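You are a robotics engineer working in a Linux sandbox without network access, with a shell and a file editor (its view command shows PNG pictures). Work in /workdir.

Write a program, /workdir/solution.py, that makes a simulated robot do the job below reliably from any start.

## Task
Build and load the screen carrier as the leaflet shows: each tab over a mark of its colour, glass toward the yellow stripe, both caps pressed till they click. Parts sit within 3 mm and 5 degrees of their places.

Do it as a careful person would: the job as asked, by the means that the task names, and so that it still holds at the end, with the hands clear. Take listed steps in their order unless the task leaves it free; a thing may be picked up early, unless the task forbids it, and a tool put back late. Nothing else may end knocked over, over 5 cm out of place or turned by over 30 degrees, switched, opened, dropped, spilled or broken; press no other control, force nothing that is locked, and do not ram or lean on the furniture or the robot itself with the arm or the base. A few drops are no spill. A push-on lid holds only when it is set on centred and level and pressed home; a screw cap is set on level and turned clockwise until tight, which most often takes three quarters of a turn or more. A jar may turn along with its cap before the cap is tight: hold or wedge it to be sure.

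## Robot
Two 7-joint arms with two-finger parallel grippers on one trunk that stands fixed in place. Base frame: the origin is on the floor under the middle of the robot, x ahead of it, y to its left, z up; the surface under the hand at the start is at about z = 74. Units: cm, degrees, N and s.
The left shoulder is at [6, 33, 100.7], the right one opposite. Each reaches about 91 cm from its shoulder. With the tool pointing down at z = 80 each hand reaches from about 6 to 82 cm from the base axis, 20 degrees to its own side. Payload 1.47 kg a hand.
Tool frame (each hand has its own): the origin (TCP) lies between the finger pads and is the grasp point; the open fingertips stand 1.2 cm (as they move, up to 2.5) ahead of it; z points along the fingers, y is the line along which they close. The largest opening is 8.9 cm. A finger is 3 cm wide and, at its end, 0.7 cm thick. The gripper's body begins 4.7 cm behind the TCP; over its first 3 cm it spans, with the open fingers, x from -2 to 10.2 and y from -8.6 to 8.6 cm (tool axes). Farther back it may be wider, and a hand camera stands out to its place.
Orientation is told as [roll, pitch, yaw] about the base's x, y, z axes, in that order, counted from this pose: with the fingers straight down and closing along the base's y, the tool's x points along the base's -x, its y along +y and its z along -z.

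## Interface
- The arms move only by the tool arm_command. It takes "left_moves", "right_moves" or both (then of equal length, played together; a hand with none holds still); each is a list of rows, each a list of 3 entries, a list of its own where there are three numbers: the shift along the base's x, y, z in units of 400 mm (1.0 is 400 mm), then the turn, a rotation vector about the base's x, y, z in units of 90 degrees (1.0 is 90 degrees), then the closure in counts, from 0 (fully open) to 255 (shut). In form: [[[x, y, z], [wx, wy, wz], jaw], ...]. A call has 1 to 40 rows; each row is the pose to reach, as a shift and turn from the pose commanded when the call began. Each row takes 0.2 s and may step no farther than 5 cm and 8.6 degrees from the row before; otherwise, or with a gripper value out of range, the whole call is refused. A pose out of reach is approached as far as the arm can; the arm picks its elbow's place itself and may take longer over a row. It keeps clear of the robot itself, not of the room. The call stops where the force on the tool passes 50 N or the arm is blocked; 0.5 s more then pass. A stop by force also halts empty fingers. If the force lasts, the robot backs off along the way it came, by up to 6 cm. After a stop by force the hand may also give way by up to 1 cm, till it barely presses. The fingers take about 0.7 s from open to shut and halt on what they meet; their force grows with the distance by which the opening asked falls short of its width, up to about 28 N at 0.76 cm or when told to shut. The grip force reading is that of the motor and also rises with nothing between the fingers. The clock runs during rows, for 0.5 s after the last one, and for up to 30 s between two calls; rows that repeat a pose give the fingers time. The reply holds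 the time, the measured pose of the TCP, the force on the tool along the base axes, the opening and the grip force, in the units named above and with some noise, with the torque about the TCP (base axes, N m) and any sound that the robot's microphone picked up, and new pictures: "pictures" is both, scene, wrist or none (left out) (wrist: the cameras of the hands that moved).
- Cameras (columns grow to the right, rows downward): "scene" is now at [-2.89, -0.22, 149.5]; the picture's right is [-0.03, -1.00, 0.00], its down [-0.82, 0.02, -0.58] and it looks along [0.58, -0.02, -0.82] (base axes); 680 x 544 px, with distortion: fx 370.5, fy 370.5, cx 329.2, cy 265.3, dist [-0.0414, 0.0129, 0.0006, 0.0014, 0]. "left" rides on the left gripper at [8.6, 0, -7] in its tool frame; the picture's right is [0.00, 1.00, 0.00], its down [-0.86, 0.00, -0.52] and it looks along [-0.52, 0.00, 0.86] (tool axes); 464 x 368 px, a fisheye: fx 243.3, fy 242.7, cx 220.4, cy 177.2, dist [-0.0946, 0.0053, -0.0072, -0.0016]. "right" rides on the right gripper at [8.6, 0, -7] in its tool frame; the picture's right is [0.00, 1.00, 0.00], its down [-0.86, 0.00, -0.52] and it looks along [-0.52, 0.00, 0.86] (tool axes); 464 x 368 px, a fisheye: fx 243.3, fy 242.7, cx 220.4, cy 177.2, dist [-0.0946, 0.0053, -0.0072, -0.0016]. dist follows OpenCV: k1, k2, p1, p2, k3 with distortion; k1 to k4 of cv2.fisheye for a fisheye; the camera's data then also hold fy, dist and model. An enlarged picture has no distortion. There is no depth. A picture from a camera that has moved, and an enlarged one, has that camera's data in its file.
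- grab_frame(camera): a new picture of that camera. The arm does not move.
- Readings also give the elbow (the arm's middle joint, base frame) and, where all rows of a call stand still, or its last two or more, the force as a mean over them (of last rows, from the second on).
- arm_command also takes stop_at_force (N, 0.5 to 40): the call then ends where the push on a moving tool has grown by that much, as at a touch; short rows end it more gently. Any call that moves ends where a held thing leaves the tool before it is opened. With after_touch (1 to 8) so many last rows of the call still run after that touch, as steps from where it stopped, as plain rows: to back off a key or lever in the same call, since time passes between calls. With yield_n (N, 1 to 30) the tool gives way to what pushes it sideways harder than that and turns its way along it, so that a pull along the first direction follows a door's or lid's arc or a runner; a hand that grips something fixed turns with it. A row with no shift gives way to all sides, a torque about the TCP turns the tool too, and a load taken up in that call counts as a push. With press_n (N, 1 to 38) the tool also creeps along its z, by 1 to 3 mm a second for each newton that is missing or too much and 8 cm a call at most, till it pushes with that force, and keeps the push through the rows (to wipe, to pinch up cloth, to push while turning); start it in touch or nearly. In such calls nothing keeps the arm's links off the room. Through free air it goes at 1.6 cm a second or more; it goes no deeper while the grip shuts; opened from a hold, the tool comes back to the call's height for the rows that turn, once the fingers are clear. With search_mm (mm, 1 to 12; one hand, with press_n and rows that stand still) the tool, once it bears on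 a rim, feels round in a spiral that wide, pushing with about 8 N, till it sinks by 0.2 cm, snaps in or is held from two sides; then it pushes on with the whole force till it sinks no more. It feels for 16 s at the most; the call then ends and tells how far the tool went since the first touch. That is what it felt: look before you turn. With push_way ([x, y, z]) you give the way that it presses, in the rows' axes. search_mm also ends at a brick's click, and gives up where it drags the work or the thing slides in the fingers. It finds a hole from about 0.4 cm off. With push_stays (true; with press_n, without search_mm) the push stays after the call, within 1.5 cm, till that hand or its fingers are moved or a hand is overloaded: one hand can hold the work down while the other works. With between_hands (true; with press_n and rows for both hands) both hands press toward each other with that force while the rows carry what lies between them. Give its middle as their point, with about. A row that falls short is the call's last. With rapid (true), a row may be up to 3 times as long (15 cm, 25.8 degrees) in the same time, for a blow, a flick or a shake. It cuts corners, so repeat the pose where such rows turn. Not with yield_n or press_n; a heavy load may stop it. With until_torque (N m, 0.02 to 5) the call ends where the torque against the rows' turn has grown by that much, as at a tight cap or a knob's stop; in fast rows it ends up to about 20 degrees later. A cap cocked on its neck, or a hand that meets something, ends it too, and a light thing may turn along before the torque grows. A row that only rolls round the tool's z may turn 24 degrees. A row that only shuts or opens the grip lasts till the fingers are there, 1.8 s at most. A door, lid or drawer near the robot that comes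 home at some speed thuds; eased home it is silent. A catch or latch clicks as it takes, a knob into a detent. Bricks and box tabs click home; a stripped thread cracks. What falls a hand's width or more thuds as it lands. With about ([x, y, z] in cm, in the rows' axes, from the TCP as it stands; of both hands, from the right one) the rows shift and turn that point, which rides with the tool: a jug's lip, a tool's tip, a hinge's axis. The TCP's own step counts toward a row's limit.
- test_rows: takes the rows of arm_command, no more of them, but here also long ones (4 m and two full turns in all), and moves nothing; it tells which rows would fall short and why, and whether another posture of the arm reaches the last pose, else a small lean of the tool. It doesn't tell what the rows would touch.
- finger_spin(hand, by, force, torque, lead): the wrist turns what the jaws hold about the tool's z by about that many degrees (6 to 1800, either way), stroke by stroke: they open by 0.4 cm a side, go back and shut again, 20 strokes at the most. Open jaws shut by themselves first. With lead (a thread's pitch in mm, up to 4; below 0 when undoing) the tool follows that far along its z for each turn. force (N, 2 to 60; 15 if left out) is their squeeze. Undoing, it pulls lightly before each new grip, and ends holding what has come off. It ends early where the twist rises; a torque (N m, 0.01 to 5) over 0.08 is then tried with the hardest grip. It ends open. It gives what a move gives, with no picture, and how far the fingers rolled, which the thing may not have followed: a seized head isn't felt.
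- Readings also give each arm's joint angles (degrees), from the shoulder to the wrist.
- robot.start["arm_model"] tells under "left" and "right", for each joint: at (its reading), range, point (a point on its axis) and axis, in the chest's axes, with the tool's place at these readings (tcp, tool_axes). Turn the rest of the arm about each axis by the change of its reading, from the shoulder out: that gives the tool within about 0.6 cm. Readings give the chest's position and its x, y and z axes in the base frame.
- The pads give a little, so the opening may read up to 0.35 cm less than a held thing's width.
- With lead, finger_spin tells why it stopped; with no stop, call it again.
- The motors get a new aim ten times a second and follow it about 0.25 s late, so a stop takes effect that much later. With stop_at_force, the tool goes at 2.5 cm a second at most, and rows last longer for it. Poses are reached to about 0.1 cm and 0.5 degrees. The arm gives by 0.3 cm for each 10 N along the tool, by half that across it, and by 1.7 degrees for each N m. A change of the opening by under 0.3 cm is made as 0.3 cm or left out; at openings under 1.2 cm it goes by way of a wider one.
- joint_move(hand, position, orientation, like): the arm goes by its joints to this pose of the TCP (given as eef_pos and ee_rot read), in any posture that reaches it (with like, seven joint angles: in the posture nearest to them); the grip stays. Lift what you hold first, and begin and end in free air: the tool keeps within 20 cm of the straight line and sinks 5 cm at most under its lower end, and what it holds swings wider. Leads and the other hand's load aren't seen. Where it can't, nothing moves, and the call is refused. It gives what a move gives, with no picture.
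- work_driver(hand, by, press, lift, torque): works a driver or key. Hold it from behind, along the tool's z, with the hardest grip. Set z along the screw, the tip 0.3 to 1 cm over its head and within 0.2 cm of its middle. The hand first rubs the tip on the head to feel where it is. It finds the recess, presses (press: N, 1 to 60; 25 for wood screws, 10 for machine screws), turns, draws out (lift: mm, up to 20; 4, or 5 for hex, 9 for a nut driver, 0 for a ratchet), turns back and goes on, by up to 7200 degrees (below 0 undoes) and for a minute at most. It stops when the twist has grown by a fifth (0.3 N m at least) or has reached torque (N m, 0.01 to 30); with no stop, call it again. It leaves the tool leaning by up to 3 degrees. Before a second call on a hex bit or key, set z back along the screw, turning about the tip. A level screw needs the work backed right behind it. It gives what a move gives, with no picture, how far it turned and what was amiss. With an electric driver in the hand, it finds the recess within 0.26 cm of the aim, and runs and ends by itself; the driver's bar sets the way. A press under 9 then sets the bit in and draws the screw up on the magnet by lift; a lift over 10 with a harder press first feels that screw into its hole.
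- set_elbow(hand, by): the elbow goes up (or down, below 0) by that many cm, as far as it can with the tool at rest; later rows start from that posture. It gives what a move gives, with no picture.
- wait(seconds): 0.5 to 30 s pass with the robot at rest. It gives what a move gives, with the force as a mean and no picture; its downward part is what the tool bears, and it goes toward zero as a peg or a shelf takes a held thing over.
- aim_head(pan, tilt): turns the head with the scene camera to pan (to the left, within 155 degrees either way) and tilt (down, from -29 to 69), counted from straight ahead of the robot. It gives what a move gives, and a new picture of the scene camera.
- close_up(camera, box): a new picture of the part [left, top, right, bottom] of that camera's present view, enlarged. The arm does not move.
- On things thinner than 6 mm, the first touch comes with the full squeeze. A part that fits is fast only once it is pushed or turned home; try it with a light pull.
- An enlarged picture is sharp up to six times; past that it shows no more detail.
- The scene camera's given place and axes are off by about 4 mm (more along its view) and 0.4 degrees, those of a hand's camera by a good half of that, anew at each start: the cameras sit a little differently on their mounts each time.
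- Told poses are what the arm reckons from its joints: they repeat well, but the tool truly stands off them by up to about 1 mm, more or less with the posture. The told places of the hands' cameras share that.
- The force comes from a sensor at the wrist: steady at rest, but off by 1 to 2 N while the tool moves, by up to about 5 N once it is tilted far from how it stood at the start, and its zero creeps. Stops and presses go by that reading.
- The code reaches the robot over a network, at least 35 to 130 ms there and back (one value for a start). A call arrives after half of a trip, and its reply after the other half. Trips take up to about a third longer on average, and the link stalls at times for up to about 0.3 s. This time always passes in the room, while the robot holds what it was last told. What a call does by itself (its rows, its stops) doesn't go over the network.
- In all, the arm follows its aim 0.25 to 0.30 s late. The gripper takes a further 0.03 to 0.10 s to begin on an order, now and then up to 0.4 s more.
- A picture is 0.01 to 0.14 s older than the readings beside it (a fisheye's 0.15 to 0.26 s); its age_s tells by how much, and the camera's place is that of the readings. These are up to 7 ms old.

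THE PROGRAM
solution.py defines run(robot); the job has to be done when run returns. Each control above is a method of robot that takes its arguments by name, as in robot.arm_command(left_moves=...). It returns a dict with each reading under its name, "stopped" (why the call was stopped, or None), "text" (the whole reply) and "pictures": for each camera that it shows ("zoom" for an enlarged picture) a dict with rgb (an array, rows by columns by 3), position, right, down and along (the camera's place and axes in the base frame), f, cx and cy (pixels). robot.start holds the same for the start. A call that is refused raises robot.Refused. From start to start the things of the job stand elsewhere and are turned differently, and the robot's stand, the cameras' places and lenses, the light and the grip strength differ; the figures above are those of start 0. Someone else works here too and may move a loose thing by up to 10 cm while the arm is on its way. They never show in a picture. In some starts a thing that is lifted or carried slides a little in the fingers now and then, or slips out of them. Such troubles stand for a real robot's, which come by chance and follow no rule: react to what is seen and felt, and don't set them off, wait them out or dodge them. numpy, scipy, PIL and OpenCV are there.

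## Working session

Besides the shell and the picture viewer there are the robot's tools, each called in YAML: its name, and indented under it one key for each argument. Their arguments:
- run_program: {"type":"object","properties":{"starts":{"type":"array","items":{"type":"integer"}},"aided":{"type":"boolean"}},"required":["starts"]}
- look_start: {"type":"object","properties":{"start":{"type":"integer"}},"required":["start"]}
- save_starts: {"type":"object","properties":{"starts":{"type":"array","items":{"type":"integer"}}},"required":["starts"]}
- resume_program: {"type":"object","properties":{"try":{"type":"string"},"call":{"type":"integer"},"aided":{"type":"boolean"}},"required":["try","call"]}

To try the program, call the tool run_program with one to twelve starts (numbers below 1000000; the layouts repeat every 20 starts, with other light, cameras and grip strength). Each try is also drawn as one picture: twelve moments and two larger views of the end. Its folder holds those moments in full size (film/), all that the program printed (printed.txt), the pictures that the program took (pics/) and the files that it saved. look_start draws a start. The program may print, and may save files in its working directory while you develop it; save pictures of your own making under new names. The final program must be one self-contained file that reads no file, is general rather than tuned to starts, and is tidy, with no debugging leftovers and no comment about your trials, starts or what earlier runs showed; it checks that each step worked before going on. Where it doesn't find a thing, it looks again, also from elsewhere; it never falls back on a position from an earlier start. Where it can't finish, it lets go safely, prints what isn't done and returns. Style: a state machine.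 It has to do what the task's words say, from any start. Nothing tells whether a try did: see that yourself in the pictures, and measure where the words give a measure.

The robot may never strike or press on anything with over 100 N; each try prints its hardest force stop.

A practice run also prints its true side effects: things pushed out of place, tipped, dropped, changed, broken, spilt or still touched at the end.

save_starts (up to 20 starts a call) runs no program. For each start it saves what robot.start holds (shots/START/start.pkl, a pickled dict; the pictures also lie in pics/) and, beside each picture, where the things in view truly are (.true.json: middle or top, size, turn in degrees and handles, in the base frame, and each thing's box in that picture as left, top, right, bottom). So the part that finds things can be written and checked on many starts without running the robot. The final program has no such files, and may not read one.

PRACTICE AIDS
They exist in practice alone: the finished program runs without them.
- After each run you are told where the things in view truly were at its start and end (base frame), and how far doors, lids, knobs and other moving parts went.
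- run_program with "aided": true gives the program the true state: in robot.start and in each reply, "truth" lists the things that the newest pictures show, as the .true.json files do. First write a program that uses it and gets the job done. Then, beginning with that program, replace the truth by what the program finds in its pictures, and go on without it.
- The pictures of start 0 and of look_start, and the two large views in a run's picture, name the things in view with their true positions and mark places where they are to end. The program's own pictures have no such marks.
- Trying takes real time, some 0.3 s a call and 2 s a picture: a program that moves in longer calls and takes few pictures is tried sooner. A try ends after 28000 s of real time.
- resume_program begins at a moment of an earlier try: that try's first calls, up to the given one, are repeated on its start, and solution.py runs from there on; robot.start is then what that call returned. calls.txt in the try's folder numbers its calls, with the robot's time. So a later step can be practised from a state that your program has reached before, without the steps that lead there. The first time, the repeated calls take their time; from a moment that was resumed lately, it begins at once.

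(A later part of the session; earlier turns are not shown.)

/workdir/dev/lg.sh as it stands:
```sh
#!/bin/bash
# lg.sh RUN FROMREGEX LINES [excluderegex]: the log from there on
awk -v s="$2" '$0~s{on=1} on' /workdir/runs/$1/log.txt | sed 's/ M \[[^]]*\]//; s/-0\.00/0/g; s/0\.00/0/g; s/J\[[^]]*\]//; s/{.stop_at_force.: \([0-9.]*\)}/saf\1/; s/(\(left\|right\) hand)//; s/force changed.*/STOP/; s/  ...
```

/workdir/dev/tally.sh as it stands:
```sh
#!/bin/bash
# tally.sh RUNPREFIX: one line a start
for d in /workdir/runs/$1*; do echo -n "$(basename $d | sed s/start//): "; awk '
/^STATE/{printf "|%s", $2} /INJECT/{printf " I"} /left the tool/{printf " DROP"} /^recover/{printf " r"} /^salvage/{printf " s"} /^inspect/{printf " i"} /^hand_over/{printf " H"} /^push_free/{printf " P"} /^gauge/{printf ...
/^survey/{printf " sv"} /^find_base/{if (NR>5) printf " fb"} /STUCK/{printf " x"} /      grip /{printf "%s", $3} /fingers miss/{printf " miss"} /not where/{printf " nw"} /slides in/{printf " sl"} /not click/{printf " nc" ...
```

run_program:
  starts: [2023,2025,2028,2030,2032,2033,2036,2039]

```text
start 2023: the program ran to its end; ended at 1646 s after 756 calls; force stops 0; side effects: none; picture: runs/077_start2023/film.png
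truly, at the start (base frame, cm): carrier base middle [58.3, -10.0, 74.8], turned -90.0 degrees; ribbed side panel middle [57.7, 16.5, 77.8], turned -95.0 degrees; notched cross rail middle [57.1, 9.2, 77.3], turned -5.0 degrees; ribbed side panel middle [57.4, 12.7, 77.8], turned -95.0 degrees; notched cross rail middle [56.8, 5.4, 77.3], turned -5.0 degrees; keeper bar middle [69.8, 27.4, 74.5], turned 110.0 degrees; green-tabbed screen middle [63.3, -31.3, 78.9], turned -89.0 degrees; green-tabbed screen middle [54.6, -31.4, 78.9], turned -89.0 degrees; green-tabbed screen middle [69.1, -31.2, 78.9], turned 91.0 degrees; purple-tabbed screen middle [51.7, -31.5, 79.0], turned -89.0 degrees; purple-tabbed screen middle [60.4, -31.3, 79.0], turned 91.0 degrees; red-tabbed screen middle [57.5, -31.4, 79.1], turned -89.0 degrees; red-tabbed screen middle [66.2, -31.2, 79.1], turned -89.0 degrees; locking cap middle [73.0, -44.6, 74.8], turned -30.0 degrees; locking cap middle [44.5, -40.3, 74.8], turned 100.0 degrees; slotted panel holder middle [57.3, 11.1, 74.7], turned -95.0 degrees
truly, at the end (base frame, cm): carrier base middle [58.4, -10.0, 74.8], turned -89.0 degrees; ribbed side panel middle [58.4, -1.7, 77.9], turned -89.0 degrees; notched cross rail middle [49.1, -10.1, 82.6], turned -89.0 degrees; ribbed side panel middle [58.5, -18.4, 77.9], turned 91.0 degrees; notched cross rail middle [67.8, -9.9, 82.6], turned 91.0 degrees; keeper bar middle [58.4, -10.1, 83.7], turned -89.0 degrees; green-tabbed screen middle [53.7, -10.1, 79.9], turned -89.0 degrees; green-tabbed screen middle [56.1, -10.1, 79.9], turned -89.0 degrees; green-tabbed screen middle [51.3, -10.1, 79.9], turned -89.0 degrees; purple-tabbed screen middle [60.9, -10.0, 80.0], turned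 -89.0 degrees; purple-tabbed screen middle [58.5, -10.0, 80.0], turned -89.0 degrees; red-tabbed screen middle [63.3, -10.0, 80.1], turned -89.0 degrees; red-tabbed screen middle [65.7, -10.0, 80.1], turned -89.0 degrees; locking cap middle [67.8, -9.9, 85.1], turned -76.0 degrees; locking cap middle [49.1, -10.1, 85.1], turned -11.0 degrees; slotted screen holder middle [60.4, -31.3, 75.1], turned -89.0 degrees
The carrier is built and loaded.

start 2025: the program ran to its end; ended at 1016 s after 458 calls; force stops 0; side effects: none; picture: runs/077_start2025/film.png
truly, at the start (base frame, cm): carrier base middle [58.6, -1.3, 74.8], turned -103.0 degrees; ribbed side panel middle [57.5, 27.3, 77.8], turned -85.0 degrees; notched cross rail middle [58.2, 20.1, 77.3], turned 5.0 degrees; ribbed side panel middle [57.9, 23.5, 77.8], turned -85.0 degrees; notched cross rail middle [58.5, 16.3, 77.3], turned 5.0 degrees; keeper bar middle [54.9, 36.2, 74.5], turned 97.0 degrees; green-tabbed screen middle [64.8, -28.8, 78.9], turned -97.0 degrees; green-tabbed screen middle [56.1, -27.7, 78.9], turned -97.0 degrees; green-tabbed screen middle [70.5, -29.5, 78.9], turned 83.0 degrees; purple-tabbed screen middle [53.2, -27.3, 79.0], turned -97.0 degrees; purple-tabbed screen middle [61.9, -28.4, 79.0], turned 83.0 degrees; red-tabbed screen middle [59.0, -28.1, 79.1], turned -97.0 degrees; red-tabbed screen middle [67.6, -29.1, 79.1], turned -97.0 degrees; locking cap middle [47.1, -22.4, 74.8], turned 23.0 degrees; locking cap middle [46.5, -30.9, 74.8], turned -77.0 degrees; slotted screen holder middle [61.9, -28.4, 75.1], turned -97.0 degrees
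truly, at the end (base frame, cm): carrier base middle [58.6, -1.3, 74.8], turned -102.0 degrees; ribbed side panel middle [60.5, 6.8, 77.9], turned -102.0 degrees; notched cross rail middle [49.5, 0.8, 82.6], turned 78.0 degrees; ribbed side panel middle [56.9, -9.4, 77.9], turned 78.0 degrees; notched cross rail middle [67.9, -3.3, 82.6], turned 78.0 degrees; keeper bar middle [58.7, -1.4, 83.7], turned 78.0 degrees; green-tabbed screen middle [54.0, -0.3, 79.9], turned -102.0 degrees; green-tabbed screen middle [56.3, -0.9, 79.9], turned -103.0 degrees; green-tabbed screen middle [51.7, 0.2, 79.9], turned -102.0 degrees; purple-tabbed screen middle [61.1, -1.9, 80.0], turned -102.0 degrees; purple-tabbed screen middle [58.7, -1.4, 80.0], turned -102.0 degrees; red-tabbed screen middle [63.4, -2.4, 80.1], turned -102.0 degrees; red-tabbed screen middle [65.7, -2.9, 80.1], turned -102.0 degrees; locking cap middle [67.9, -3.3, 85.1], turned -48.0 degrees; locking cap middle [49.5, 0.8, 85.1], turned 33.0 degrees
The carrier is built and loaded.

start 2028: the program ran to its end; ended at 1314 s after 512 calls; force stops 0; side effects: none; picture: runs/077_start2028/film.png
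truly, at the start (base frame, cm): carrier base middle [67.1, 1.0, 74.8], turned -99.0 degrees; ribbed side panel middle [65.3, 30.8, 77.8], turned -105.0 degrees; notched cross rail middle [63.5, 23.8, 77.3], turned -15.0 degrees; ribbed side panel middle [64.4, 27.1, 77.8], turned -105.0 degrees; notched cross rail middle [62.5, 20.1, 77.3], turned -15.0 degrees; keeper bar middle [67.8, 45.4, 74.5], turned 67.0 degrees; green-tabbed screen middle [69.6, -23.1, 78.9], turned -84.0 degrees; green-tabbed screen middle [60.9, -23.9, 78.9], turned -84.0 degrees; green-tabbed screen middle [75.3, -22.5, 78.9], turned 96.0 degrees; purple-tabbed screen middle [58.0, -24.2, 79.0], turned -84.0 degrees; purple-tabbed screen middle [66.7, -23.4, 79.0], turned 96.0 degrees; red-tabbed screen middle [63.8, -23.7, 79.1], turned -84.0 degrees; red-tabbed screen middle [72.5, -22.8, 79.1], turned -84.0 degrees; locking cap middle [61.4, -41.5, 74.8], turned 20.0 degrees; locking cap middle [50.4, -22.5, 74.8], turned -123.0 degrees
truly, at the end (base frame, cm): carrier base middle [59.7, 2.2, 74.8], turned -97.0 degrees; ribbed side panel middle [58.6, -6.1, 77.9], turned 83.0 degrees; notched cross rail middle [69.0, 1.1, 82.6], turned 83.0 degrees; ribbed side panel middle [60.6, 10.5, 77.9], turned -97.0 degrees; notched cross rail middle [50.2, 3.3, 82.6], turned 83.0 degrees; keeper bar middle [59.6, 2.2, 83.7], turned 83.0 degrees; green-tabbed screen middle [54.8, 2.7, 79.9], turned -97.0 degrees; green-tabbed screen middle [57.2, 2.4, 79.9], turned -97.0 degrees; green-tabbed screen middle [52.4, 3.0, 79.9], turned -97.0 degrees; purple-tabbed screen middle [61.9, 1.9, 80.0], turned -97.0 degrees; purple-tabbed screen middle [59.6, 2.1, 80.0], turned -97.0 degrees;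 red-tabbed screen middle [64.4, 1.6, 80.1], turned -97.0 degrees; red-tabbed screen middle [66.7, 1.3, 80.1], turned -97.0 degrees; locking cap middle [69.0, -18.8, 77.0], turned -164.0 degrees; locking cap middle [50.4, -22.5, 74.8], turned -123.0 degrees
Stopped because the cap is lost from sight. Not done: cap, cap

start 2030: the program ran to its end; ended at 1271 s after 477 calls; force stops 0; side effects: none; picture: runs/077_start2030/film.png
truly, at the start (base frame, cm): carrier base middle [68.7, 2.7, 74.8], turned -83.0 degrees; ribbed side panel middle [70.4, 29.5, 77.8], turned -91.0 degrees; notched cross rail middle [70.2, 22.2, 77.3], turned -1.0 degrees; ribbed side panel middle [70.3, 25.7, 77.8], turned -91.0 degrees; notched cross rail middle [70.2, 18.4, 77.3], turned -1.0 degrees; keeper bar middle [64.6, 41.9, 74.5], turned 95.0 degrees; green-tabbed screen middle [73.8, -22.2, 78.9], turned -82.0 degrees; green-tabbed screen middle [65.2, -23.4, 78.9], turned -82.0 degrees; green-tabbed screen middle [79.6, -21.4, 78.9], turned 98.0 degrees; purple-tabbed screen middle [62.3, -23.8, 79.0], turned -82.0 degrees; purple-tabbed screen middle [70.9, -22.6, 79.0], turned 98.0 degrees; red-tabbed screen middle [68.1, -23.0, 79.1], turned -82.0 degrees; red-tabbed screen middle [76.7, -21.8, 79.1], turned -82.0 degrees; locking cap middle [53.1, -20.0, 74.8], turned -131.0 degrees; locking cap middle [64.2, -45.6, 74.8], turned 26.0 degrees; slotted screen holder middle [70.9, -22.6, 75.1], turned -82.0 degrees
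truly, at the end (base frame, cm): carrier base middle [59.3, 1.7, 74.8], turned -81.0 degrees; ribbed side panel middle [57.9, 10.0, 77.9], turned -81.0 degrees; notched cross rail middle [68.6, 3.3, 82.6], turned 99.0 degrees; ribbed side panel middle [60.6, -6.5, 77.9], turned 99.0 degrees; notched cross rail middle [49.9, 0.2, 82.6], turned -81.0 degrees; keeper bar middle [59.3, 1.7, 83.7], turned -81.0 degrees; green-tabbed screen middle [54.5, 1.1, 79.9], turned -81.0 degrees; green-tabbed screen middle [56.8, 1.4, 79.9], turned -81.0 degrees; green-tabbed screen middle [52.2, 0.6, 79.9], turned -81.0 degrees; purple-tabbed screen middle [61.6, 2.2, 80.0], turned -81.0 degrees; purple-tabbed screen middle [59.2, 1.8, 80.0], turned -81.0 degrees; red-tabbed screen middle [64.0, 2.6, 80.1], turned -81.0 degrees; red-tabbed screen middle [66.4, 3.0, 80.1], turned -81.0 degrees; locking cap middle [63.0, -21.4, 77.3], turned -43.0 degrees; locking cap middle [64.2, -45.6, 74.8], turned 26.0 degrees
Stopped because the cap is lost from sight. Not done: cap, cap

start 2032: the program ran to its end; ended at 961 s after 445 calls; force stops 0; side effects: none; picture: runs/077_start2032/film.png
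truly, at the start (base frame, cm): carrier base middle [65.4, 11.5, 74.8], turned 171.0 degrees; ribbed side panel middle [71.5, 41.5, 77.8], turned -92.0 degrees; notched cross rail middle [71.3, 34.2, 77.3], turned -2.0 degrees; ribbed side panel middle [71.4, 37.7, 77.8], turned -92.0 degrees; notched cross rail middle [71.2, 30.4, 77.3], turned -2.0 degrees; keeper bar middle [66.1, 56.9, 74.5], turned -31.0 degrees; green-tabbed screen middle [72.0, -15.6, 78.9], turned -99.0 degrees; green-tabbed screen middle [63.4, -14.2, 78.9], turned -99.0 degrees; green-tabbed screen middle [77.7, -16.5, 78.9], turned 81.0 degrees; purple-tabbed screen middle [60.5, -13.7, 79.0], turned -99.0 degrees; purple-tabbed screen middle [69.1, -15.1, 79.0], turned 81.0 degrees; red-tabbed screen middle [66.2, -14.7, 79.1], turned -99.0 degrees; red-tabbed screen middle [74.8, -16.0, 79.1], turned -99.0 degrees; locking cap middle [87.5, -15.6, 74.8], turned 68.0 degrees; locking cap middle [66.2, -29.4, 74.8], turned 106.0 degrees; slotted screen holder middle [69.1, -15.1, 75.1], turned -99.0 degrees
truly, at the end (base frame, cm): carrier base middle [58.6, 10.2, 74.8], turned 172.0 degrees; ribbed side panel middle [50.3, 11.5, 77.9], turned -8.0 degrees; notched cross rail middle [60.0, 19.6, 82.6], turned -8.0 degrees; ribbed side panel middle [66.8, 9.1, 77.9], turned 171.0 degrees; notched cross rail middle [57.1, 1.0, 82.6], turned -8.0 degrees; keeper bar middle [58.6, 10.3, 83.7], turned -9.0 degrees; green-tabbed screen middle [59.7, 17.5, 79.9], turned 172.0 degrees; green-tabbed screen middle [59.3, 15.0, 79.9], turned 172.0 degrees; green-tabbed screen middle [59.0, 12.6, 79.9], turned 172.0 degrees; purple-tabbed screen middle [58.3, 8.0, 80.0], turned 172.0 degrees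; purple-tabbed screen middle [58.6, 10.3, 80.0], turned 172.0 degrees; red-tabbed screen middle [57.9, 5.6, 80.1], turned 172.0 degrees; red-tabbed screen middle [57.6, 3.2, 80.1], turned 172.0 degrees; locking cap middle [60.0, 19.6, 85.1], turned 53.0 degrees; locking cap middle [57.1, 1.0, 85.1], turned -45.0 degrees
The carrier is built and loaded.

start 2033: the program ran to its end; ended at 1405 s after 548 calls; force stops 0; side effects: none; picture: runs/077_start2033/film.png
truly, at the start (base frame, cm): carrier base middle [49.3, -4.8, 74.8], turned 179.0 degrees; ribbed side panel middle [44.8, 24.7, 77.8], turned -77.0 degrees; notched cross rail middle [46.4, 17.6, 77.3], turned 13.0 degrees; ribbed side panel middle [45.6, 21.0, 77.8], turned -77.0 degrees; notched cross rail middle [47.2, 13.9, 77.3], turned 13.0 degrees; keeper bar middle [44.4, 40.3, 74.5], turned -87.0 degrees; green-tabbed screen middle [43.2, -29.7, 78.9], turned -98.0 degrees; green-tabbed screen middle [34.6, -28.5, 78.9], turned -98.0 degrees; green-tabbed screen middle [49.0, -30.4, 78.9], turned 82.0 degrees; purple-tabbed screen middle [31.7, -28.1, 79.0], turned -98.0 degrees; purple-tabbed screen middle [40.3, -29.3, 79.0], turned 82.0 degrees; red-tabbed screen middle [37.5, -28.9, 79.1], turned -98.0 degrees; red-tabbed screen middle [46.1, -30.0, 79.1], turned -98.0 degrees; locking cap middle [66.5, -29.7, 74.8], turned -114.0 degrees; locking cap middle [46.5, -44.8, 74.8], turned -86.0 degrees; slotted screen holder middle [40.3, -29.3, 75.1], turned -98.0 degrees
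truly, at the end (base frame, cm): carrier base middle [49.3, -4.7, 74.8], turned 179.0 degrees; ribbed side panel middle [41.0, -4.6, 77.9], turned -1.0 degrees; notched cross rail middle [49.2, -14.1, 82.6], turned -1.0 degrees; ribbed side panel middle [57.7, -4.8, 77.9], turned 179.0 degrees; notched cross rail middle [49.5, 4.7, 82.6], turned 179.0 degrees; keeper bar middle [49.4, -4.7, 83.7], turned 0.0 degrees; green-tabbed screen middle [49.4, 0.1, 79.9], turned 179.0 degrees; green-tabbed screen middle [49.4, -2.2, 79.9], turned 179.0 degrees; green-tabbed screen middle [49.5, 2.6, 79.9], turned 179.0 degrees; purple-tabbed screen middle [49.3, -7.1, 80.0], turned 179.0 degrees; purple-tabbed screen middle [49.4, -4.6, 80.0], turned 179.0 degrees; red-tabbed screen middle [49.3, -9.5, 80.1], turned 180.0 degrees; red-tabbed screen middle [49.3, -11.9, 80.1], turned 179.0 degrees; locking cap middle [49.2, -14.1, 85.1], turned 38.0 degrees; locking cap middle [49.5, 4.7, 85.1], turned -66.0 degrees; slotted screen holder middle [40.3, -29.3, 75.1], turned -98.0 degrees
The carrier is built and loaded.

start 2036: the program ran to its end; ended at 941 s after 446 calls; force stops 0; side effects: none; picture: runs/077_start2036/film.png
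truly, at the start (base frame, cm): carrier base middle [70.3, -6.6, 74.8], turned 93.0 degrees; ribbed side panel middle [62.5, 21.1, 77.8], turned -99.0 degrees; notched cross rail middle [61.4, 13.9, 77.3], turned -9.0 degrees; ribbed side panel middle [61.9, 17.3, 77.8], turned -99.0 degrees; notched cross rail middle [60.8, 10.1, 77.3], turned -9.0 degrees; keeper bar middle [73.6, 29.6, 74.5], turned 89.0 degrees; green-tabbed screen middle [64.0, -29.5, 78.9], turned -86.0 degrees; green-tabbed screen middle [55.3, -30.1, 78.9], turned -86.0 degrees; green-tabbed screen middle [69.7, -29.1, 78.9], turned 94.0 degrees; purple-tabbed screen middle [52.4, -30.3, 79.0], turned -86.0 degrees; purple-tabbed screen middle [61.1, -29.7, 79.0], turned 94.0 degrees; red-tabbed screen middle [58.2, -29.9, 79.1], turned -86.0 degrees; red-tabbed screen middle [66.9, -29.3, 79.1], turned -86.0 degrees; locking cap middle [70.9, -44.6, 74.8], turned 162.0 degrees; locking cap middle [91.6, -39.2, 74.8], turned 37.0 degrees; slotted panel holder middle [61.7, 15.8, 74.7], turned -99.0 degrees
truly, at the end (base frame, cm): carrier base middle [59.0, -5.0, 74.8], turned 95.0 degrees; ribbed side panel middle [58.4, 3.3, 77.9], turned -85.0 degrees; notched cross rail middle [49.8, -5.7, 82.6], turned -85.0 degrees; ribbed side panel middle [59.8, -13.3, 77.9], turned 95.0 degrees; notched cross rail middle [68.5, -4.3, 82.6], turned 95.0 degrees; keeper bar middle [59.2, -5.0, 83.7], turned 95.0 degrees; green-tabbed screen middle [63.9, -4.6, 79.9], turned 95.0 degrees; green-tabbed screen middle [61.5, -4.8, 79.9], turned 95.0 degrees; green-tabbed screen middle [66.3, -4.4, 79.9], turned 95.0 degrees; purple-tabbed screen middle [56.7, -5.2, 80.0], turned 95.0 degrees;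 purple-tabbed screen middle [59.2, -5.0, 80.0], turned 95.0 degrees; red-tabbed screen middle [54.3, -5.4, 80.1], turned 95.0 degrees; red-tabbed screen middle [51.9, -5.6, 80.1], turned 95.0 degrees; locking cap middle [49.8, -5.7, 85.1], turned -18.0 degrees; locking cap middle [68.5, -4.3, 85.1], turned 17.0 degrees
The carrier is built and loaded.

start 2039: the program ran to its end; ended at 1320 s after 466 calls; force stops 0; side effects: none; picture: runs/077_start2039/film.png
truly, at the start (base frame, cm): carrier base middle [53.8, -0.8, 74.8], turned 0.0 degrees; ribbed side panel middle [64.1, 28.9, 77.8], turned -98.0 degrees; notched cross rail middle [63.1, 21.7, 77.3], turned -8.0 degrees; ribbed side panel middle [63.6, 25.1, 77.8], turned -98.0 degrees; notched cross rail middle [62.5, 17.9, 77.3], turned -8.0 degrees; keeper bar middle [60.0, 42.3, 74.5], turned 84.0 degrees; green-tabbed screen middle [68.2, -24.1, 78.9], turned -89.0 degrees; green-tabbed screen middle [59.5, -24.3, 78.9], turned -89.0 degrees; green-tabbed screen middle [74.0, -24.0, 78.9], turned 91.0 degrees; purple-tabbed screen middle [56.6, -24.4, 79.0], turned -89.0 degrees; purple-tabbed screen middle [65.3, -24.2, 79.0], turned 91.0 degrees; red-tabbed screen middle [62.4, -24.3, 79.1], turned -89.0 degrees; red-tabbed screen middle [71.1, -24.1, 79.1], turned -89.0 degrees; locking cap middle [69.5, -42.7, 74.8], turned -49.0 degrees; locking cap middle [50.3, -37.2, 74.8], turned 39.0 degrees; slotted panel holder middle [63.3, 23.6, 74.7], turned -98.0 degrees
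truly, at the end (base frame, cm): carrier base middle [53.8, -0.8, 74.8], turned 0.0 degrees; ribbed side panel middle [45.5, -0.9, 77.9], turned 0.0 degrees; notched cross rail middle [53.9, 8.5, 82.6], turned 0.0 degrees; ribbed side panel middle [62.2, -0.9, 77.9], turned 180.0 degrees; notched cross rail middle [53.8, -10.3, 82.6], turned 0.0 degrees; keeper bar middle [53.9, -1.0, 83.7], turned 0.0 degrees; green-tabbed screen middle [53.8, -5.7, 79.9], turned 0.0 degrees; green-tabbed screen middle [53.7, -3.2, 79.9], turned 0.0 degrees; green-tabbed screen middle [53.9, -8.1, 79.9], turned -1.0 degrees; purple-tabbed screen middle [53.7, 1.6, 80.0], turned 0.0 degrees; purple-tabbed screen middle [53.7, -0.9, 80.0], turned -1.0 degrees; red-tabbed screen middle [53.8, 3.8, 80.1], turned 0.0 degrees; red-tabbed screen middle [53.8, 6.3, 80.1], turned -1.0 degrees; locking cap middle [58.2, 0.4, 76.7], turned 1.0 degrees; locking cap middle [50.3, -37.2, 74.8], turned 39.0 degrees
Stopped because the cap is lost from sight. Not done: cap, cap
```

```bash
cd /workdir && dev/tally.sh 077; for s in 2028 2030 2039; do echo == $s; grep "locate\|INJECT\|grip \|^stand\|^salvage\|AGAIN" runs/077_start$s/log.txt | cut -c1-150 | tail -18; done
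```

```text
077_2023: |1 DROP r sc7.2 i H i x x x i x x x x i x x x x i x x x x i x sl i x x x i x x x r sc7.7 i H i H i|2 x|3 DROP r sc0.6 i|10 DROP r sc7.6 i H i|12 I r sc4.0 U r|13 I r|14 DONE
077_2025: |8 x|12 I r sc12.8 U r sc4.3 U r|13 I r sc11.7 U r|14 DONE
077_2028: |0 nw|1 nw|2 sl i|11 DROP r sc0.7 i|12 I r sv r GIVE UP the cap is lost from sight
077_2030: |12 I r sv r GIVE UP the cap is lost from sight
077_2032: |12 sv I r sc0.0 U r|13 I r sc11.4 U r sc4.3 U r|14 DONE
077_2033: |0 nw|3 DROP r sc20.1 P r sc8.5 i|5 x|12 I r sc10.7 U r sc2.9 U r|13 I r sc2.8 U r|14 DONE
077_2036: |12 I r sc4.3 U r|13 I r sc10.7 U r sc3.5 U r|14 DONE
077_2039: |2 x|12 I r sv r sc2.1 r GIVE UP the cap is lost from sight
== 2028
salvage keeper bar step 11
      grip left c0.7 span 2.4 ov 0.0 tip [-2.4 0.0 -0.9] dir [0.0 0.0 -1.0] at [63.77 37.64 76.62] [0.0 0.0 -1.0]
INJECT drop at row 10 of 20
      locate case2 sup 0.39 of 212 at [42.5 9.1 74.9 -72.8 0.3 -88.4] None
      locate case3 sup 0.00 of 0 at [65.3 -19.0 90.5 -45.8 -0.0 0.1] None
      locate case4 sup 0.00 of 0 at [65.3 -19.0 90.5 -45.8 -0.0 0.1] None
      locate case5 sup 0.00 of 0 at [61.3 -41.7 75.7 0.0 0.0 0.0] None
      locate case6 sup 0.42 of 281 at [42.0 8.2 75.6 -43.6 0.2 80.5] None
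      locate case7 sup 0.00 of 0 at [65.3 -19.0 90.5 -45.8 -0.0 0.1] None
!! AGAIN the cap is lost from sight
!! AGAIN a cap is not to be seen
      locate case8 sup 0.51 of 279 at [42.1 7.9 75.6 -40.7 -21.1 79.2] None
      locate case9 sup 0.32 of 296 at [43.9 29.9 75.6 -6.5 -18.6 30.8] None
      locate case10 sup 0.36 of 241 at [41.6 14.2 75.4 87.8 21.4 4.9] None
      locate case11 sup 0.36 of 362 at [45.4 19.8 75.0 -162.3 -67.1 -16.1] None
      locate case12 sup 0.41 of 528 at [45.1 22.8 73.5 164.5 -64.4 -165.8] None
      locate case13 sup 0.00 of 0 at [68.9 1.1 86.0 -6.8 0.0 0.0] None
!! AGAIN the cap is lost from sight
== 2030
INJECT drop at row 12 of 19
      locate case1 sup 0.63 of 82 at [53.4 -4.6 85.0 -72.4 3.8 23.6] None
      locate case2 sup 0.70 of 427 at [87.7 -8.2 77.8 -66.4 21.3 -33.8] None
      locate case3 sup 0.72 of 69 at [86.4 20.8 73.6 88.1 -9.4 -85.2] None
      locate case4 sup 0.49 of 486 at [86.2 17.4 75.7 81.2 -20.6 -101.7] None
      locate case5 sup 0.54 of 240 at [57.3 -4.0 83.1 -90.7 31.3 -121.6] None
      locate case6 sup 0.63 of 444 at [88.7 -4.5 76.8 87.0 -6.4 73.6] None
!! AGAIN the cap is lost from sight
!! AGAIN a cap is not to be seen
      locate case7 sup 0.44 of 168 at [46.8 -21.9 74.9 92.1 -0.5 88.1] None
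      locate case8 sup 0.61 of 205 at [85.8 16.2 76.5 82.7 -30.0 -100.1] None
      locate case9 sup 0.64 of 297 at [88.3 -8.0 77.6 -32.6 74.9 -30.6] None
      locate case10 sup 0.72 of 186 at [88.0 6.0 74.0 88.2 7.5 82.7] None
      locate case11 sup 0.50 of 123 at [46.9 -14.2 74.8 89.0 -15.2 97.8] None
      locate case12 sup 0.60 of 222 at [85.8 16.5 76.5 88.4 -47.6 -102.6] None
!! AGAIN the cap is lost from sight
== 2039
      locate case2 sup 0.66 of 301 at [83.7 -17.9 76.8 89.7 13.0 79.3] None
      locate case3 sup 0.63 of 440 at [83.8 -17.8 76.6 89.9 -20.2 87.3] None
      locate case4 sup 0.54 of 299 at [81.5 3.8 75.9 -102.0 -4.2 98.4] None
      locate case5 sup 0.59 of 110 at [61.4 9.6 81.0 -178.9 9.2 76.5] None
      locate case6 sup 0.72 of 233 at [82.1 -17.5 76.5 -85.0 18.6 93.9] None
!! AGAIN the cap is lost from sight
!! AGAIN a cap is not to be seen
      locate case7 sup 0.71 of 122 at [76.0 -50.1 85.3 -12.0 -39.9 89.0] None
!! AGAIN the cap cannot be taken up again
salvage cap step 12
      grip right c2.1 span 2.2 ov 0.0 tip [0.3 -1.0 -0.6] dir [0.2 -0.8 -0.5] at [75.61 -50.57 86.38] [0.3 0.4 -0.8]
      locate case8 sup 0.81 of 47 at [75.5 -42.3 87.0 -83.7 -6.0 -140.2] None
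      locate case9 sup 0.64 of 262 at [83.8 -18.1 76.5 -92.8 -38.3 -85.2] None
      locate case10 sup 0.60 of 337 at [82.3 -21.1 76.6 163.3 -54.7 -162.2] None
      locate case11 sup 0.68 of 317 at [82.2 -20.9 76.7 -178.3 -63.5 176.9] None
      locate case12 sup 0.67 of 36 at [77.3 -44.8 89.4 -28.6 -58.3 -92.1] None
      locate case13 sup 0.74 of 164 at [82.1 -18.0 76.5 88.1 29.2 -93.8] None
!! AGAIN the cap is lost from sight
```

```bash
cd /workdir && python3 - <<'E'
import glob,re,collections
C=collections.Counter(); N=collections.Counter(); starts=0
for f in sorted(glob.glob('runs/0[4-7]*/log.txt')):
    step=None; seen=set()
    for l in open(f):
        m=re.match(r'(\w+) (.*) step (\d+)',l)
        if m:
            state,step=m.group(1),int(m.group(3))
            if state=='grasp' and step not in seen: seen.add(step); N[step]+=1
        if 'left the tool' in l and 'INJECT' not in prev:
            C[step]+=1
            if step>=12: print(f[5:-8],state,l[:110].strip())
        prev=l
print([(k,C[k],N[k]) for k in sorted(N)])
E
cat src/d_arm.py | sed -n '/^class Arm/,$p'
```

```text
044_start111 insert #444 t968 l n2 [48.64 -9.18 87.22] [0.4 40.6 -164.3] F [-0.9 0.5 1.0] M [-0.09 -0.05 -0.10] o 0.0   {'pres
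[(0, 3, 115), (1, 4, 110), (2, 0, 108), (3, 11, 108), (4, 3, 99), (5, 0, 99), (6, 1, 99), (7, 1, 99), (8, 2, 99), (9, 4, 101), (10, 3, 101), (11, 4, 98), (12, 0, 103), (13, 1, 96)]
class Arm:
    """One arm with its gripper and camera. It keeps track of the pose that was last commanded."""

    def __init__(self, link, hand):
        self.link, self.hand = link, hand
        self.jaw = 0
        self.aim = self.pose
        self.load = None    # the part that it holds, with its pose in the tool's frame
        self.camera_correction = np.eye(4)

    def look(self):
        data = self.link.call("grab_frame", camera=self.hand)["pictures"][self.hand]
        gripper = [(self.pose, *each) for each in gripper_boxes(self.opening)]
        return Picture(data, self.camera_correction).behind(gripper)

    def reading(self, name):
        return self.link.readings[f"{self.hand}_{name}"]

    @property
    def pose(self):
        roll, pitch, yaw = self.reading("ee_rot")
        return frame(*self.reading("eef_pos"), yaw, pitch, roll) @ DOWN

    @property
    def opening(self):
        return self.reading("opening")

    @property
    def force(self):
        return np.array(self.reading("wrist_force"))

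    @property
    def twisted(self):
        """Whether the shoulder has turned so far that it will soon be at its end."""
        return max(np.abs(self.reading("joint angles"))[[0, 2]]) > 140.0

    @property
    def roll(self):
        """Of the wrist, from 0 to 360."""
        return 180.0 + self.reading("joint angles")[6] * np.sign(SHOULDERS[self.hand][1])

    def play(self, poses, **options):
        """Sends the poses as rows. Returns why the arm stopped, or None."""
        while poses:
            rows = []
            for tool in poses[:40]:
                turn = Rotation.from_matrix(tool[:3, :3] @ self.aim[:3, :3].T).as_rotvec(degrees=True)
                if np.linalg.norm(turn) > 170.0:
                    break
                shift = tool[:3, 3] - self.aim[:3, 3]
                rows.append([(shift / 40.0).tolist(), (turn / 90.0).tolist(), self.jaw])
            way, poses = [self.aim, *poses[:len(rows)]], poses[len(rows):]
            reply = self.link.call("arm_command", **{f"{self.hand}_moves": rows}, **options)
            self.aim, stopped = way[-1], reply["stopped"]
            if not stopped and "out of reach" in reply["text"] and not self.is_at(self.aim):
                stopped = "out of reach"
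            if stopped and "row's line" in stopped:
                start, end = min(zip(way, way[1:]), key=lambda row: self.error(row[1])[0])
                line = unit((end - start)[:3, 3])
                self.aim = shifted(end, line * ((self.pose - end)[:3, 3] @ line))
            elif stopped or "press_n" in options:
                self.aim = self.pose
            if stopped and "left the tool" in stopped and self.load:
                raise Dropped
            if stopped:
                return stopped
        return None

    def set_jaw(self, opening):
        self.jaw = int(round(SHUT * (1 - min(opening, FULL_OPENING) / FULL_OPENING)))

    def grip(self, opening, by=(0.0, 0.0, 0.0)):
        """Sets the opening (0 squeezes), with a small shift of the tool if asked."""
        self.set_jaw(opening)
        self.play([shifted(self.aim, by)] * 2)

    def pinches(self, span, slack=0.16):
        """Whether the fingers have stopped on something of that width."""
        return -0.24 - 0.03 * span < self.opening - span < slack

    def move(self, *waypoints, pace=3.0, rest=1, **options):
        poses = steps([self.aim, *waypoints], pace)
        return self.play(poses + poses[-1:] * rest, **options)

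    def feel(self, *waypoints, force, pace=0.5):
        """Moves slowly through the poses. Tells whether it met that force on the way."""
        return self.move(*waypoints, pace=pace, rest=0, stop_at_force=force) is not None

    def error(self, tool):
        """Distance and angle from the measured pose to this one."""
        turn = Rotation.from_matrix(tool[:3, :3] @ self.pose[:3, :3].T).magnitude()
        return np.linalg.norm(tool[:3, 3] - self.pose[:3, 3]), np.degrees(turn)

    def is_at(self, tool):
        apart, angle = self.error(tool)
        return apart < 0.5 and angle < 2.0

    def settle(self, tool):
        """Trims the pose in free air. Moves go by steps of 0.1 cm and 0.5 degrees, so less is left."""
        shift = (tool - self.pose)[:3, 3]
        turn = Rotation.from_matrix(tool[:3, :3] @ self.pose[:3, :3].T).as_rotvec(degrees=True)
        shift, turn = shift * (np.abs(shift) > 0.07), turn * (np.abs(turn) > 0.35)
        if shift.any() or turn.any():
            trimmed = shifted(self.aim, shift)
            trimmed[:3, :3] = Rotation.from_rotvec(turn, degrees=True).as_matrix() @ trimmed[:3, :3]
            self.move(trimmed, rest=0)
        self.aim = tool

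    def lifted(self, tool, clear, limit=STRETCH):
        """The pose, raised till the hand and its load are over that height, and within reach."""
        boxes = hand_boxes(tool, 0.0) + (boxes_of([self.load], tool) if self.load else [])
        return within_reach(self.hand, raised(tool, max(0.0, clear - corners_of(boxes)[:, 2].min())), limit)

    def route(self, tool, clear):
        """Up, across and down to the pose, with the wrist rolling the way that it has room for."""
        up, over = self.lifted(self.aim, clear), self.lifted(tool, clear)
        rolls = np.unwrap([self.roll, *posture(self.hand, np.array(glide(up, over, 3.0)))[2]], period=360.0)
        across = [self.lifted(pose, clear, STRETCH + 0.3) for pose in glide(up, over, 3.0, rolls[-1] // 360)]
        return glide(self.aim, up, 3.0) + steps([up, *across], 4.5) + glide(over, tool, 3.0)

    def travel(self, tool, opening=None, clear=CLEAR_HEIGHT):
        """Goes to the pose, over everything on the table."""
        if opening is not None:
            self.set_jaw(opening)
        if abs(self.reading("joint angles")[2]) > 40.0 and not self.load:
            self.link.call("set_elbow", hand=self.hand, by=20.0)
        for attempt in range(3):
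            near = distance(tool, self.pose) < 1.5 and self.error(tool)[1] < 5.0
            poses = glide(self.aim, tool, 3.0) if near else self.route(tool, clear + 3.0 * attempt)
            stopped = self.play(poses + poses[-1:] * 2)
            if self.is_at(tool) and (attempt or not self.twisted):
                return
            self.aim = self.pose
            if self.twisted or attempt and stopped == "out of reach":
                self.unwind(self.lifted(tool, clear + 8.0))
        raise Trouble(f"the {self.hand} arm does not get to where it is needed")

    def unwind(self, tool):
        """Takes a fresh posture at this pose, going by the joints."""
        self.move(within_reach(self.hand, raised(self.aim, max(0.0, tool[2, 3] - self.aim[2, 3]))))
        x, y, z, yaw, pitch, roll = unframe(tool @ DOWN).tolist()
        side = 1.0 if self.hand == "left" else -1.0
        _, bend, wrist = posture(self.hand, tool)
        like = [-side * bearing(tool[:3, 3] - SHOULDERS[self.hand]), 20.0, 0.0, 100.0, 0.0, bend,
                side * (wrist - 180.0)]
        try:
            self.link.call("joint_move", hand=self.hand, position=[x, y, z],
                           orientation=[roll, pitch, yaw], like=[float(v) for v in like])
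        except self.link.robot.Refused:
            pass
        self.aim = self.pose

    def park(self, clear=CLEAR_HEIGHT):
        side = np.sign(SHOULDERS[self.hand][1])
        place = frame(36.0, 57.0 * side, 102.0, 180.0 + 40.0 * side) @ DOWN
        if distance(self.pose, place) > 1.0:
            self.travel(self.lifted(place, clear), clear=clear)


class Link:
    """The connection to the robot, with its newest readings and the sounds that it has heard."""

    def __init__(self, robot):
        self.robot = robot
        self.readings = dict(robot.start)
        self.sounds = []

    def call(self, control, **arguments):
        reply = getattr(self.robot, control)(**arguments)
        self.readings.update(reply)
        self.sounds += re.findall(r"\w+", " ".join(re.findall(r"heard:(.*)", reply["text"])))
        return reply
```

```bash
cd /workdir && dev/lg.sh 077_start2023 "STATE 1 " 400 "fit[0-9]\|shove" | awk '/^inspect/{c++} c>=2' | head -75
```

```text
inspect side panel step 1
 #97 r n23 [58.38 -9.94 106.01] [0.1 -0.2 -90.1] F [-0.5 0.1 -0.1] o 1.09 
 #100 r n22 [58.30 -9.96 106.03] [-0.2 -0.1 105.7] F [-0.2 -0.4 -0.3] o 1.09 
 #101 r n5 [58.30 -9.92 105.99] [-0.2 -0.1 90.0] F [-0.5 -0.4 0.1] o 1.09 
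 hand3 0.59/216 0.67/127 0.66/220 0.66/127 moved [-0.1 0.0 -0.0 -0.3 0.2 -0.1]
 hand4 0.77/127 0.24/240 0.72/127 0.29/192 moved [0.1 0.0 0.0 -0.1 0.2 0.6]
 in hand [-0.0 0.0 -0.9 180.0 0.3 0.0] truth None None -> align
align side panel step 1
 #104 r n18 [58.30 -18.44 84.63] [-0.2 0.3 -179.9] F [-0.4 0.2 -0.4] o 1.09 
 #105 r n6 [58.27 -18.45 82.09] [-0.2 0.3 -179.9] F [-0.4 -0.1 0.0] o 1.09 saf4.5 
 load moved [-0.06 -0.08 0.26 -0.31 2.54 0] 
insert side panel step 1
 #107 r n2 [58.15 -18.31 82.18] [-0.2 0.8 -179.4] F [-0.4 -0.1 0.1] o 1.09 
 #108 r n11 [58.81 -18.30 81.25] [0.0 2.6 -179.4] F [-0.6 0.1 -0.4] o 1.09 saf10.0 row 10 : STOP
 #109 r n3 [58.76 -18.29 82.41] [0.0 2.4 -179.4] F [-0.4 0.1 -0.2] o 1.09 
!! AGAIN the side panel does not go in
 short STUCK
align side panel step 1
 #110 r n3 [58.38 -18.26 84.62] [0.1 4.6 -179.4] F [-0.5 -0.1 0.0] o 1.09 
 #111 r n6 [58.35 -18.28 82.07] [0.1 4.6 -179.4] F [-0.2 -0.3 -0.1] o 1.09 saf4.5 
 load moved [-0.12 -0.03 -0.05 0.09 2.17 0] 
insert side panel step 1
 #113 r n2 [58.36 -18.30 82.47] [0.1 4.6 -179.4] F [-0.5 0.5 0.1] o 1.09 
 #114 r n1 [58.40 -18.28 82.23] [0.0 3.1 -179.4] F [-0.1 0.3 -0.1] o 1.09 
 #115 r n12 [58.92 -18.22 81.21] [-0.1 5.4 -179.3] F [-1.1 -0.5 0.1] o 1.09 saf10.0 row 11 : STOP
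 #116 r n3 [58.91 -18.25 82.42] [-0.2 5.2 -179.3] F [-0.4 -0.1 -0.2] o 1.09 
!! AGAIN the side panel does not go in
 short STUCK
align side panel step 1
 #117 r n3 [58.60 -18.23 84.54] [-0.1 7.6 -179.3] F [-0.3 -0.1 -0.1] o 1.09 
 #118 r n3 [58.64 -18.32 84.49] [-0.1 4.9 -179.8] F [-0.1 0.0 0.5] o 1.09 
 #119 r n6 [58.62 -18.31 81.97] [-0.1 4.9 -179.8] F [-0.6 0.1 0.1] o 1.09 saf4.5 
 load moved [-0.10 -0.02 -0.03 0.03 1.83 0] 
insert side panel step 1
 #121 r n2 [58.38 -18.33 82.33] [-0.2 4.5 -179.8] F [-0.5 -0.3 0.3] o 1.09 
 #122 r n11 [58.91 -18.35 81.20] [-0.3 6.7 -179.8] F [-0.9 -0.1 0.6] o 1.09 saf10.0 row 11 : STOP
 #123 r n3 [58.95 -18.34 82.34] [-0.3 6.5 -179.8] F [-0.1 0.2 -0.3] o 1.09 
!! AGAIN the side panel does not go in
 short STUCK
inspect side panel step 1
 #124 r n19 [58.35 -9.92 106.10] [-0.5 2.2 -90.1] F [-0.4 -0.6 -1.3] o 1.09 
 #125 r n3 [58.37 -9.91 106.05] [0.1 0.0 -90.2] F [-0.5 -0.1 -0.5] o 1.09 
 #128 r n22 [58.40 -9.92 105.99] [0.0 -0.1 105.7] F [-0.6 0.1 -0.3] o 1.09 
 #129 r n5 [58.40 -9.89 105.98] [0.0 -0.1 89.9] F [-0.5 -0.4 0.0] o 1.09 
 hand5 0.66/231 0.72/127 0.71/236 0.72/127 moved [0.7 0.1 -0.9 -0.2 -0.1 0.1]
 hand6 0.77/110 0.20/228 0.76/110 0.25/184 moved [0.7 0.0 -0.6 -0.1 -0.1 0.6]
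 in hand [-0.3 0.0 -0.3 180.0 6.7 0.0] truth None None -> align
align side panel step 1
 #132 r n18 [58.10 -18.44 85.18] [0.1 6.5 179.9] F [-0.4 -0.2 0.0] o 1.09 
 #133 r n6 [58.05 -18.42 82.68] [0.1 6.5 179.9] F [-0.7 -0.2 0.2] o 1.09 saf4.5 
 load moved [0.09 -0.13 -0.03 -0.12 0.65 0] 
insert side panel step 1
 #135 r n2 [57.97 -18.31 83.09] [0.1 5.0 -179.6] F [-0.2 0.2 0.1] o 1.09 
 #136 r n11 [58.24 -18.25 82.07] [0.1 5.4 -179.6] F [-0.6 0.0 -0.3] o 1.09 saf10.0 row 7 : STOP
 #137 r n3 [58.24 -18.27 83.24] [0.1 5.3 -179.6] F [-0.4 -0.2 0.0] o 1.09 
!! AGAIN the side panel does not go in
 short STUCK
align side panel step 1
 #138 r n3 [57.98 -18.23 85.48] [0.1 7.8 -179.6] F [-0.7 -0.4 -0.4] o 1.09 
 #139 r n6 [58.01 -18.23 82.86] [0.2 7.8 -179.6] F [-0.3 -0.4 0.0] o 1.09 saf4.5 
 load moved [-0.03 0.02 0.03 0.01 -0.06 0] 
insert side panel step 1
 #141 r n2 [57.77 -18.13 83.18] [0.1 5.6 -179.6] F [-0.2 -0.2 -0.1] o 1.09 
 #142 r n1 [57.89 -18.26 83.03] [0.1 5.1 -179.6] F [-0.6 -0.3 -0.1] o 1.09 
 #143 r n11 [58.19 -18.16 81.99] [0.2 5.7 -179.6] F [-5.1 -0.3 2.4] o 1.09 saf10.0 row 8 : STOP
 #144 r n3 [58.52 -18.22 83.11] [0.1 5.8 -179.6] F [-0.5 -0.6 -0.2] o 1.09 
!! AGAIN the side panel does not go in
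 short STUCK
align side panel step 1
 #145 r n3 [58.29 -18.35 85.27] [0.1 8.4 -179.6] F [-0.2 -0.2 0.3] o 1.09 
 #146 r n6 [58.28 -18.34 82.76] [0.1 8.4 -179.6] F [0.2 -0.3 0.1] o 1.09 saf4.5 
 load moved [0.04 -0.02 -0.01 0.01 0.05 0] 
insert side panel step 1
 #148 r n2 [58.10 -18.35 83.14] [0.1 6.3 -179.6] F [-0.3 0.0 -0.3] o 1.09 
 #149 r n1 [57.77 -18.41 83.02] [0.1 5.1 -179.6] F [-0.6 0.0 0.0] o 1.09 
```

```bash
cd /workdir && dev/lg.sh 077_start2023 "STATE 1 " 400 "fit[0-9]\|shove" | awk '/^inspect/{c++} c<2' | cut -c1-120| head -48; grep -n "locate\|^recover\|^salvage\|hand[0-9]\|in hand" runs/077_start2023/log.txt | sed -n '26,48p' | cut -c1-130; python3 dev/pic.py 077_start2023 99,103,106,112 2 640
```

```text
STATE 1 call 55
choose side panel step 1
 plan right 0.4 [0.0 0.0 -0.7 180.0 0.0 0.0] [0.0 0.0 -0.7 180.0 0.0 0.0]
find_part side panel step 1
 facing [0 0 0 0 0 0]
grasp side panel step 1
 #60 r n2 [57.19 12.60 89.24] [0.0 -0.1 -6.0] F [-0.3 -0.3 0.0] o 2.27 
 #61 r n4 [57.48 12.62 84.55] [0.0 -0.2 -4.8] F [-0.2 0.0 0.3] o 2.27 
 #62 r n9 [57.49 12.58 80.37] [-0.1 -0.1 -4.8] F [-0.3 -0.1 -0.3] o 2.27 saf6.0 
 #63 r n2 [57.51 12.67 80.42] [-0.1 -0.2 -4.8] F [0.2 -0.2 1.0] o 1.12 
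 #64 r n3 [57.43 12.61 82.39] [0.0 -0.1 -4.8] F [-0.3 -0.2 -1.3] o 1.12 
align side panel step 1
 #65 r n25 [57.45 12.65 92.03] [0.0 -0.2 -4.8] F [-0.4 0.0 -0.1] o 0.0 row 4 : the held thing left the tool; the command
recover side panel step 1
 #66 r n23 [40.73 -41.63 100.79] [0.2 0.0 -172.2] F [-0.6 0.2 0.0] o 0.0 
 #67 r n9 [36.04 -57.02 101.99] [-0.2 0.0 139.9] F [-0.2 -0.1 -0.2] o 0.0 
 locate case1 sup 0.77 of 563 at [57.4 12.7 75.3 -4.6 -0.2 -145.4] None
!! AGAIN the side panel cannot be taken up again
salvage side panel step 1
 grip left c7.2 span 1.1 ov 0.0 tip [2.3 0.0 -5.3] dir [-0.0 0.0 1.0] at [59.33 8.06 81.68] [0.0 0.6 -0.8]
 #78 l n15 [59.07 5.24 85.79] [-34.8 0.2 175.3] F [0.2 -1.0 -0.9] o 2.44 
 #79 l n13 [59.31 8.00 81.66] [-34.7 0.2 175.3] F [0.3 -1.0 -1.0] o 2.44 saf3.5 
 #80 l n2 [59.33 8.23 81.79] [-35.0 0.1 175.4] F [-0.5 2.2 2.1] o 1.12 
 #81 l n19 [59.29 15.50 86.62] [-34.7 0.2 175.3] F [0.8 -0.4 -2.1] o 1.12 saf7.0 
 #82 l n7 [59.32 15.55 89.65] [-34.7 0.2 175.3] F [0.2 -0.5 -1.9] o 1.12 saf7.0 
inspect side panel step 1
 #83 l n18 [58.30 9.88 105.94] [-0.3 0.0 -90.2] F [0.0 -0.2 -1.3] o 1.12 
 #86 l n22 [58.29 9.86 105.99] [-0.3 0.0 105.6] F [-0.1 0.1 -1.2] o 1.12 
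 #87 l n5 [58.31 9.91 106.01] [-0.4 0.0 90.3] F [0.0 0.2 -1.1] o 1.12 
 hand1 0.77/127 0.25/237 0.77/127 0.20/251 moved [-0.2 -0.0 -0.0 0.3 -0.4 0.3]
 hand2 0.83/245 0.89/129 0.78/246 0.89/129 moved [0.0 -0.2 0.2 -0.0 -0.4 1.4]
 in hand [2.3 0.0 -7.9 180.0 -0.3 180.0] truth None None -> hand_over
hand_over side panel step 1
 pass c0.9 tip [0.0 0.0 -3.2] dir [0.0 0.0 -1.0] A [0.0 -1.0 -0.0] B [60.30 0.70 106.03] [-0.0 1.0 0.0]
 #90 l n23 [62.37 7.92 105.37] [86.7 -24.3 -177.9] F [-3.7 0.8 -1.2] o 1.09 
 #91 r n22 [60.40 -11.33 105.40] [-92.9 -24.1 -178.5] F [-0.5 -0.1 0.1] o 3.08 
 #92 r n31 [60.29 0.84 106.06] [-92.9 -24.1 -178.5] F [-0.4 -0.4 -0.1] o 3.08 saf3.5 
 #93 r n2 [60.27 0.78 105.97] [-93.4 -24.2 -178.3] F [0.0 1.0 0.4] o 1.12 
 #94 l n2 [62.34 7.97 105.38] [86.6 -24.8 -177.9] F [-3.5 0.6 0.2] o 3.05 
 #95 l n9 [62.17 19.91 105.99] [86.6 -24.7 -177.9] F [-3.5 0.9 0.1] o 3.05 
 #96 l n20 [35.95 56.99 101.99] [0.1 0.1 -140.1] F [0.0 -0.2 -0.1] o 3.05 
!! AGAIN the hands cannot pass the side panel on
447:      hand16 0.78/111 0.18/234 0.79/111 0.22/194 moved [-0.0 0.0 0.2 -0.0 -0.1 0.1]
448:      in hand [-0.3 -0.0 0.7 180.0 9.1 0.0] truth None None -> align
503:recover side panel step 1
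509:      locate case2 sup 0.92 of 511 at [58.5 -12.2 76.1 0.2 -0.0 -92.2] None
511:salvage side panel step 1
527:      hand17 0.97/119 0.28/217 0.97/119 0.25/207 moved [-0.1 0.1 -0.1 0.4 0.3 -0.1]
528:      hand18 0.66/112 0.40/183 0.64/162 0.25/221 moved [-0.0 0.1 0.1 0.2 -0.3 -0.6]
529:      in hand [-6.7 -1.5 -3.3 179.6 0.0 -90.0] truth None None -> hand_over
548:      hand19 0.68/127 0.26/228 0.75/127 0.30/192 moved [0.1 0.1 -0.0 0.2 0.2 0.0]
549:      hand20 0.61/236 0.66/130 0.70/240 0.66/130 moved [-0.3 -0.0 -0.6 0.0 -4.4 -0.2]
550:      in hand [-2.6 0.0 -6.0 0.0 2.1 180.0] truth None None -> hand_over
568:      hand21 0.85/236 0.81/128 0.74/238 0.82/128 moved [-0.2 -0.0 0.1 -0.1 -2.4 0.0]
569:      hand22 0.66/149 0.22/237 0.68/126 0.38/219 moved [-0.1 0.0 0.2 -0.0 -2.4 0.6]
570:      in hand [1.9 -0.0 -0.7 180.0 17.7 0.0] truth None None -> align
656:recover cross rail step 3
662:      locate case3 sup 0.92 of 286 at [57.0 9.2 78.0 -4.5 -0.2 -1.0] None
664:salvage cross rail step 3
678:      hand23 0.39/111 0.48/109 0.34/121 0.34/121 moved [0.1 0.0 -0.1 -0.1 0.1 0.5]
679:      hand24 0.58/112 0.25/102 0.44/121 0.44/121 moved [-0.2 -0.0 -0.1 -0.1 -0.0 -0.3]
680:      in hand [-0.1 -0.0 1.3 0.0 -0.0 0.0] truth None None -> align
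910:recover green screen step 10
916:      locate case4 sup 0.77 of 523 at [61.9 -31.5 76.4 -89.2 0.3 87.7] None
918:salvage green screen step 10
```

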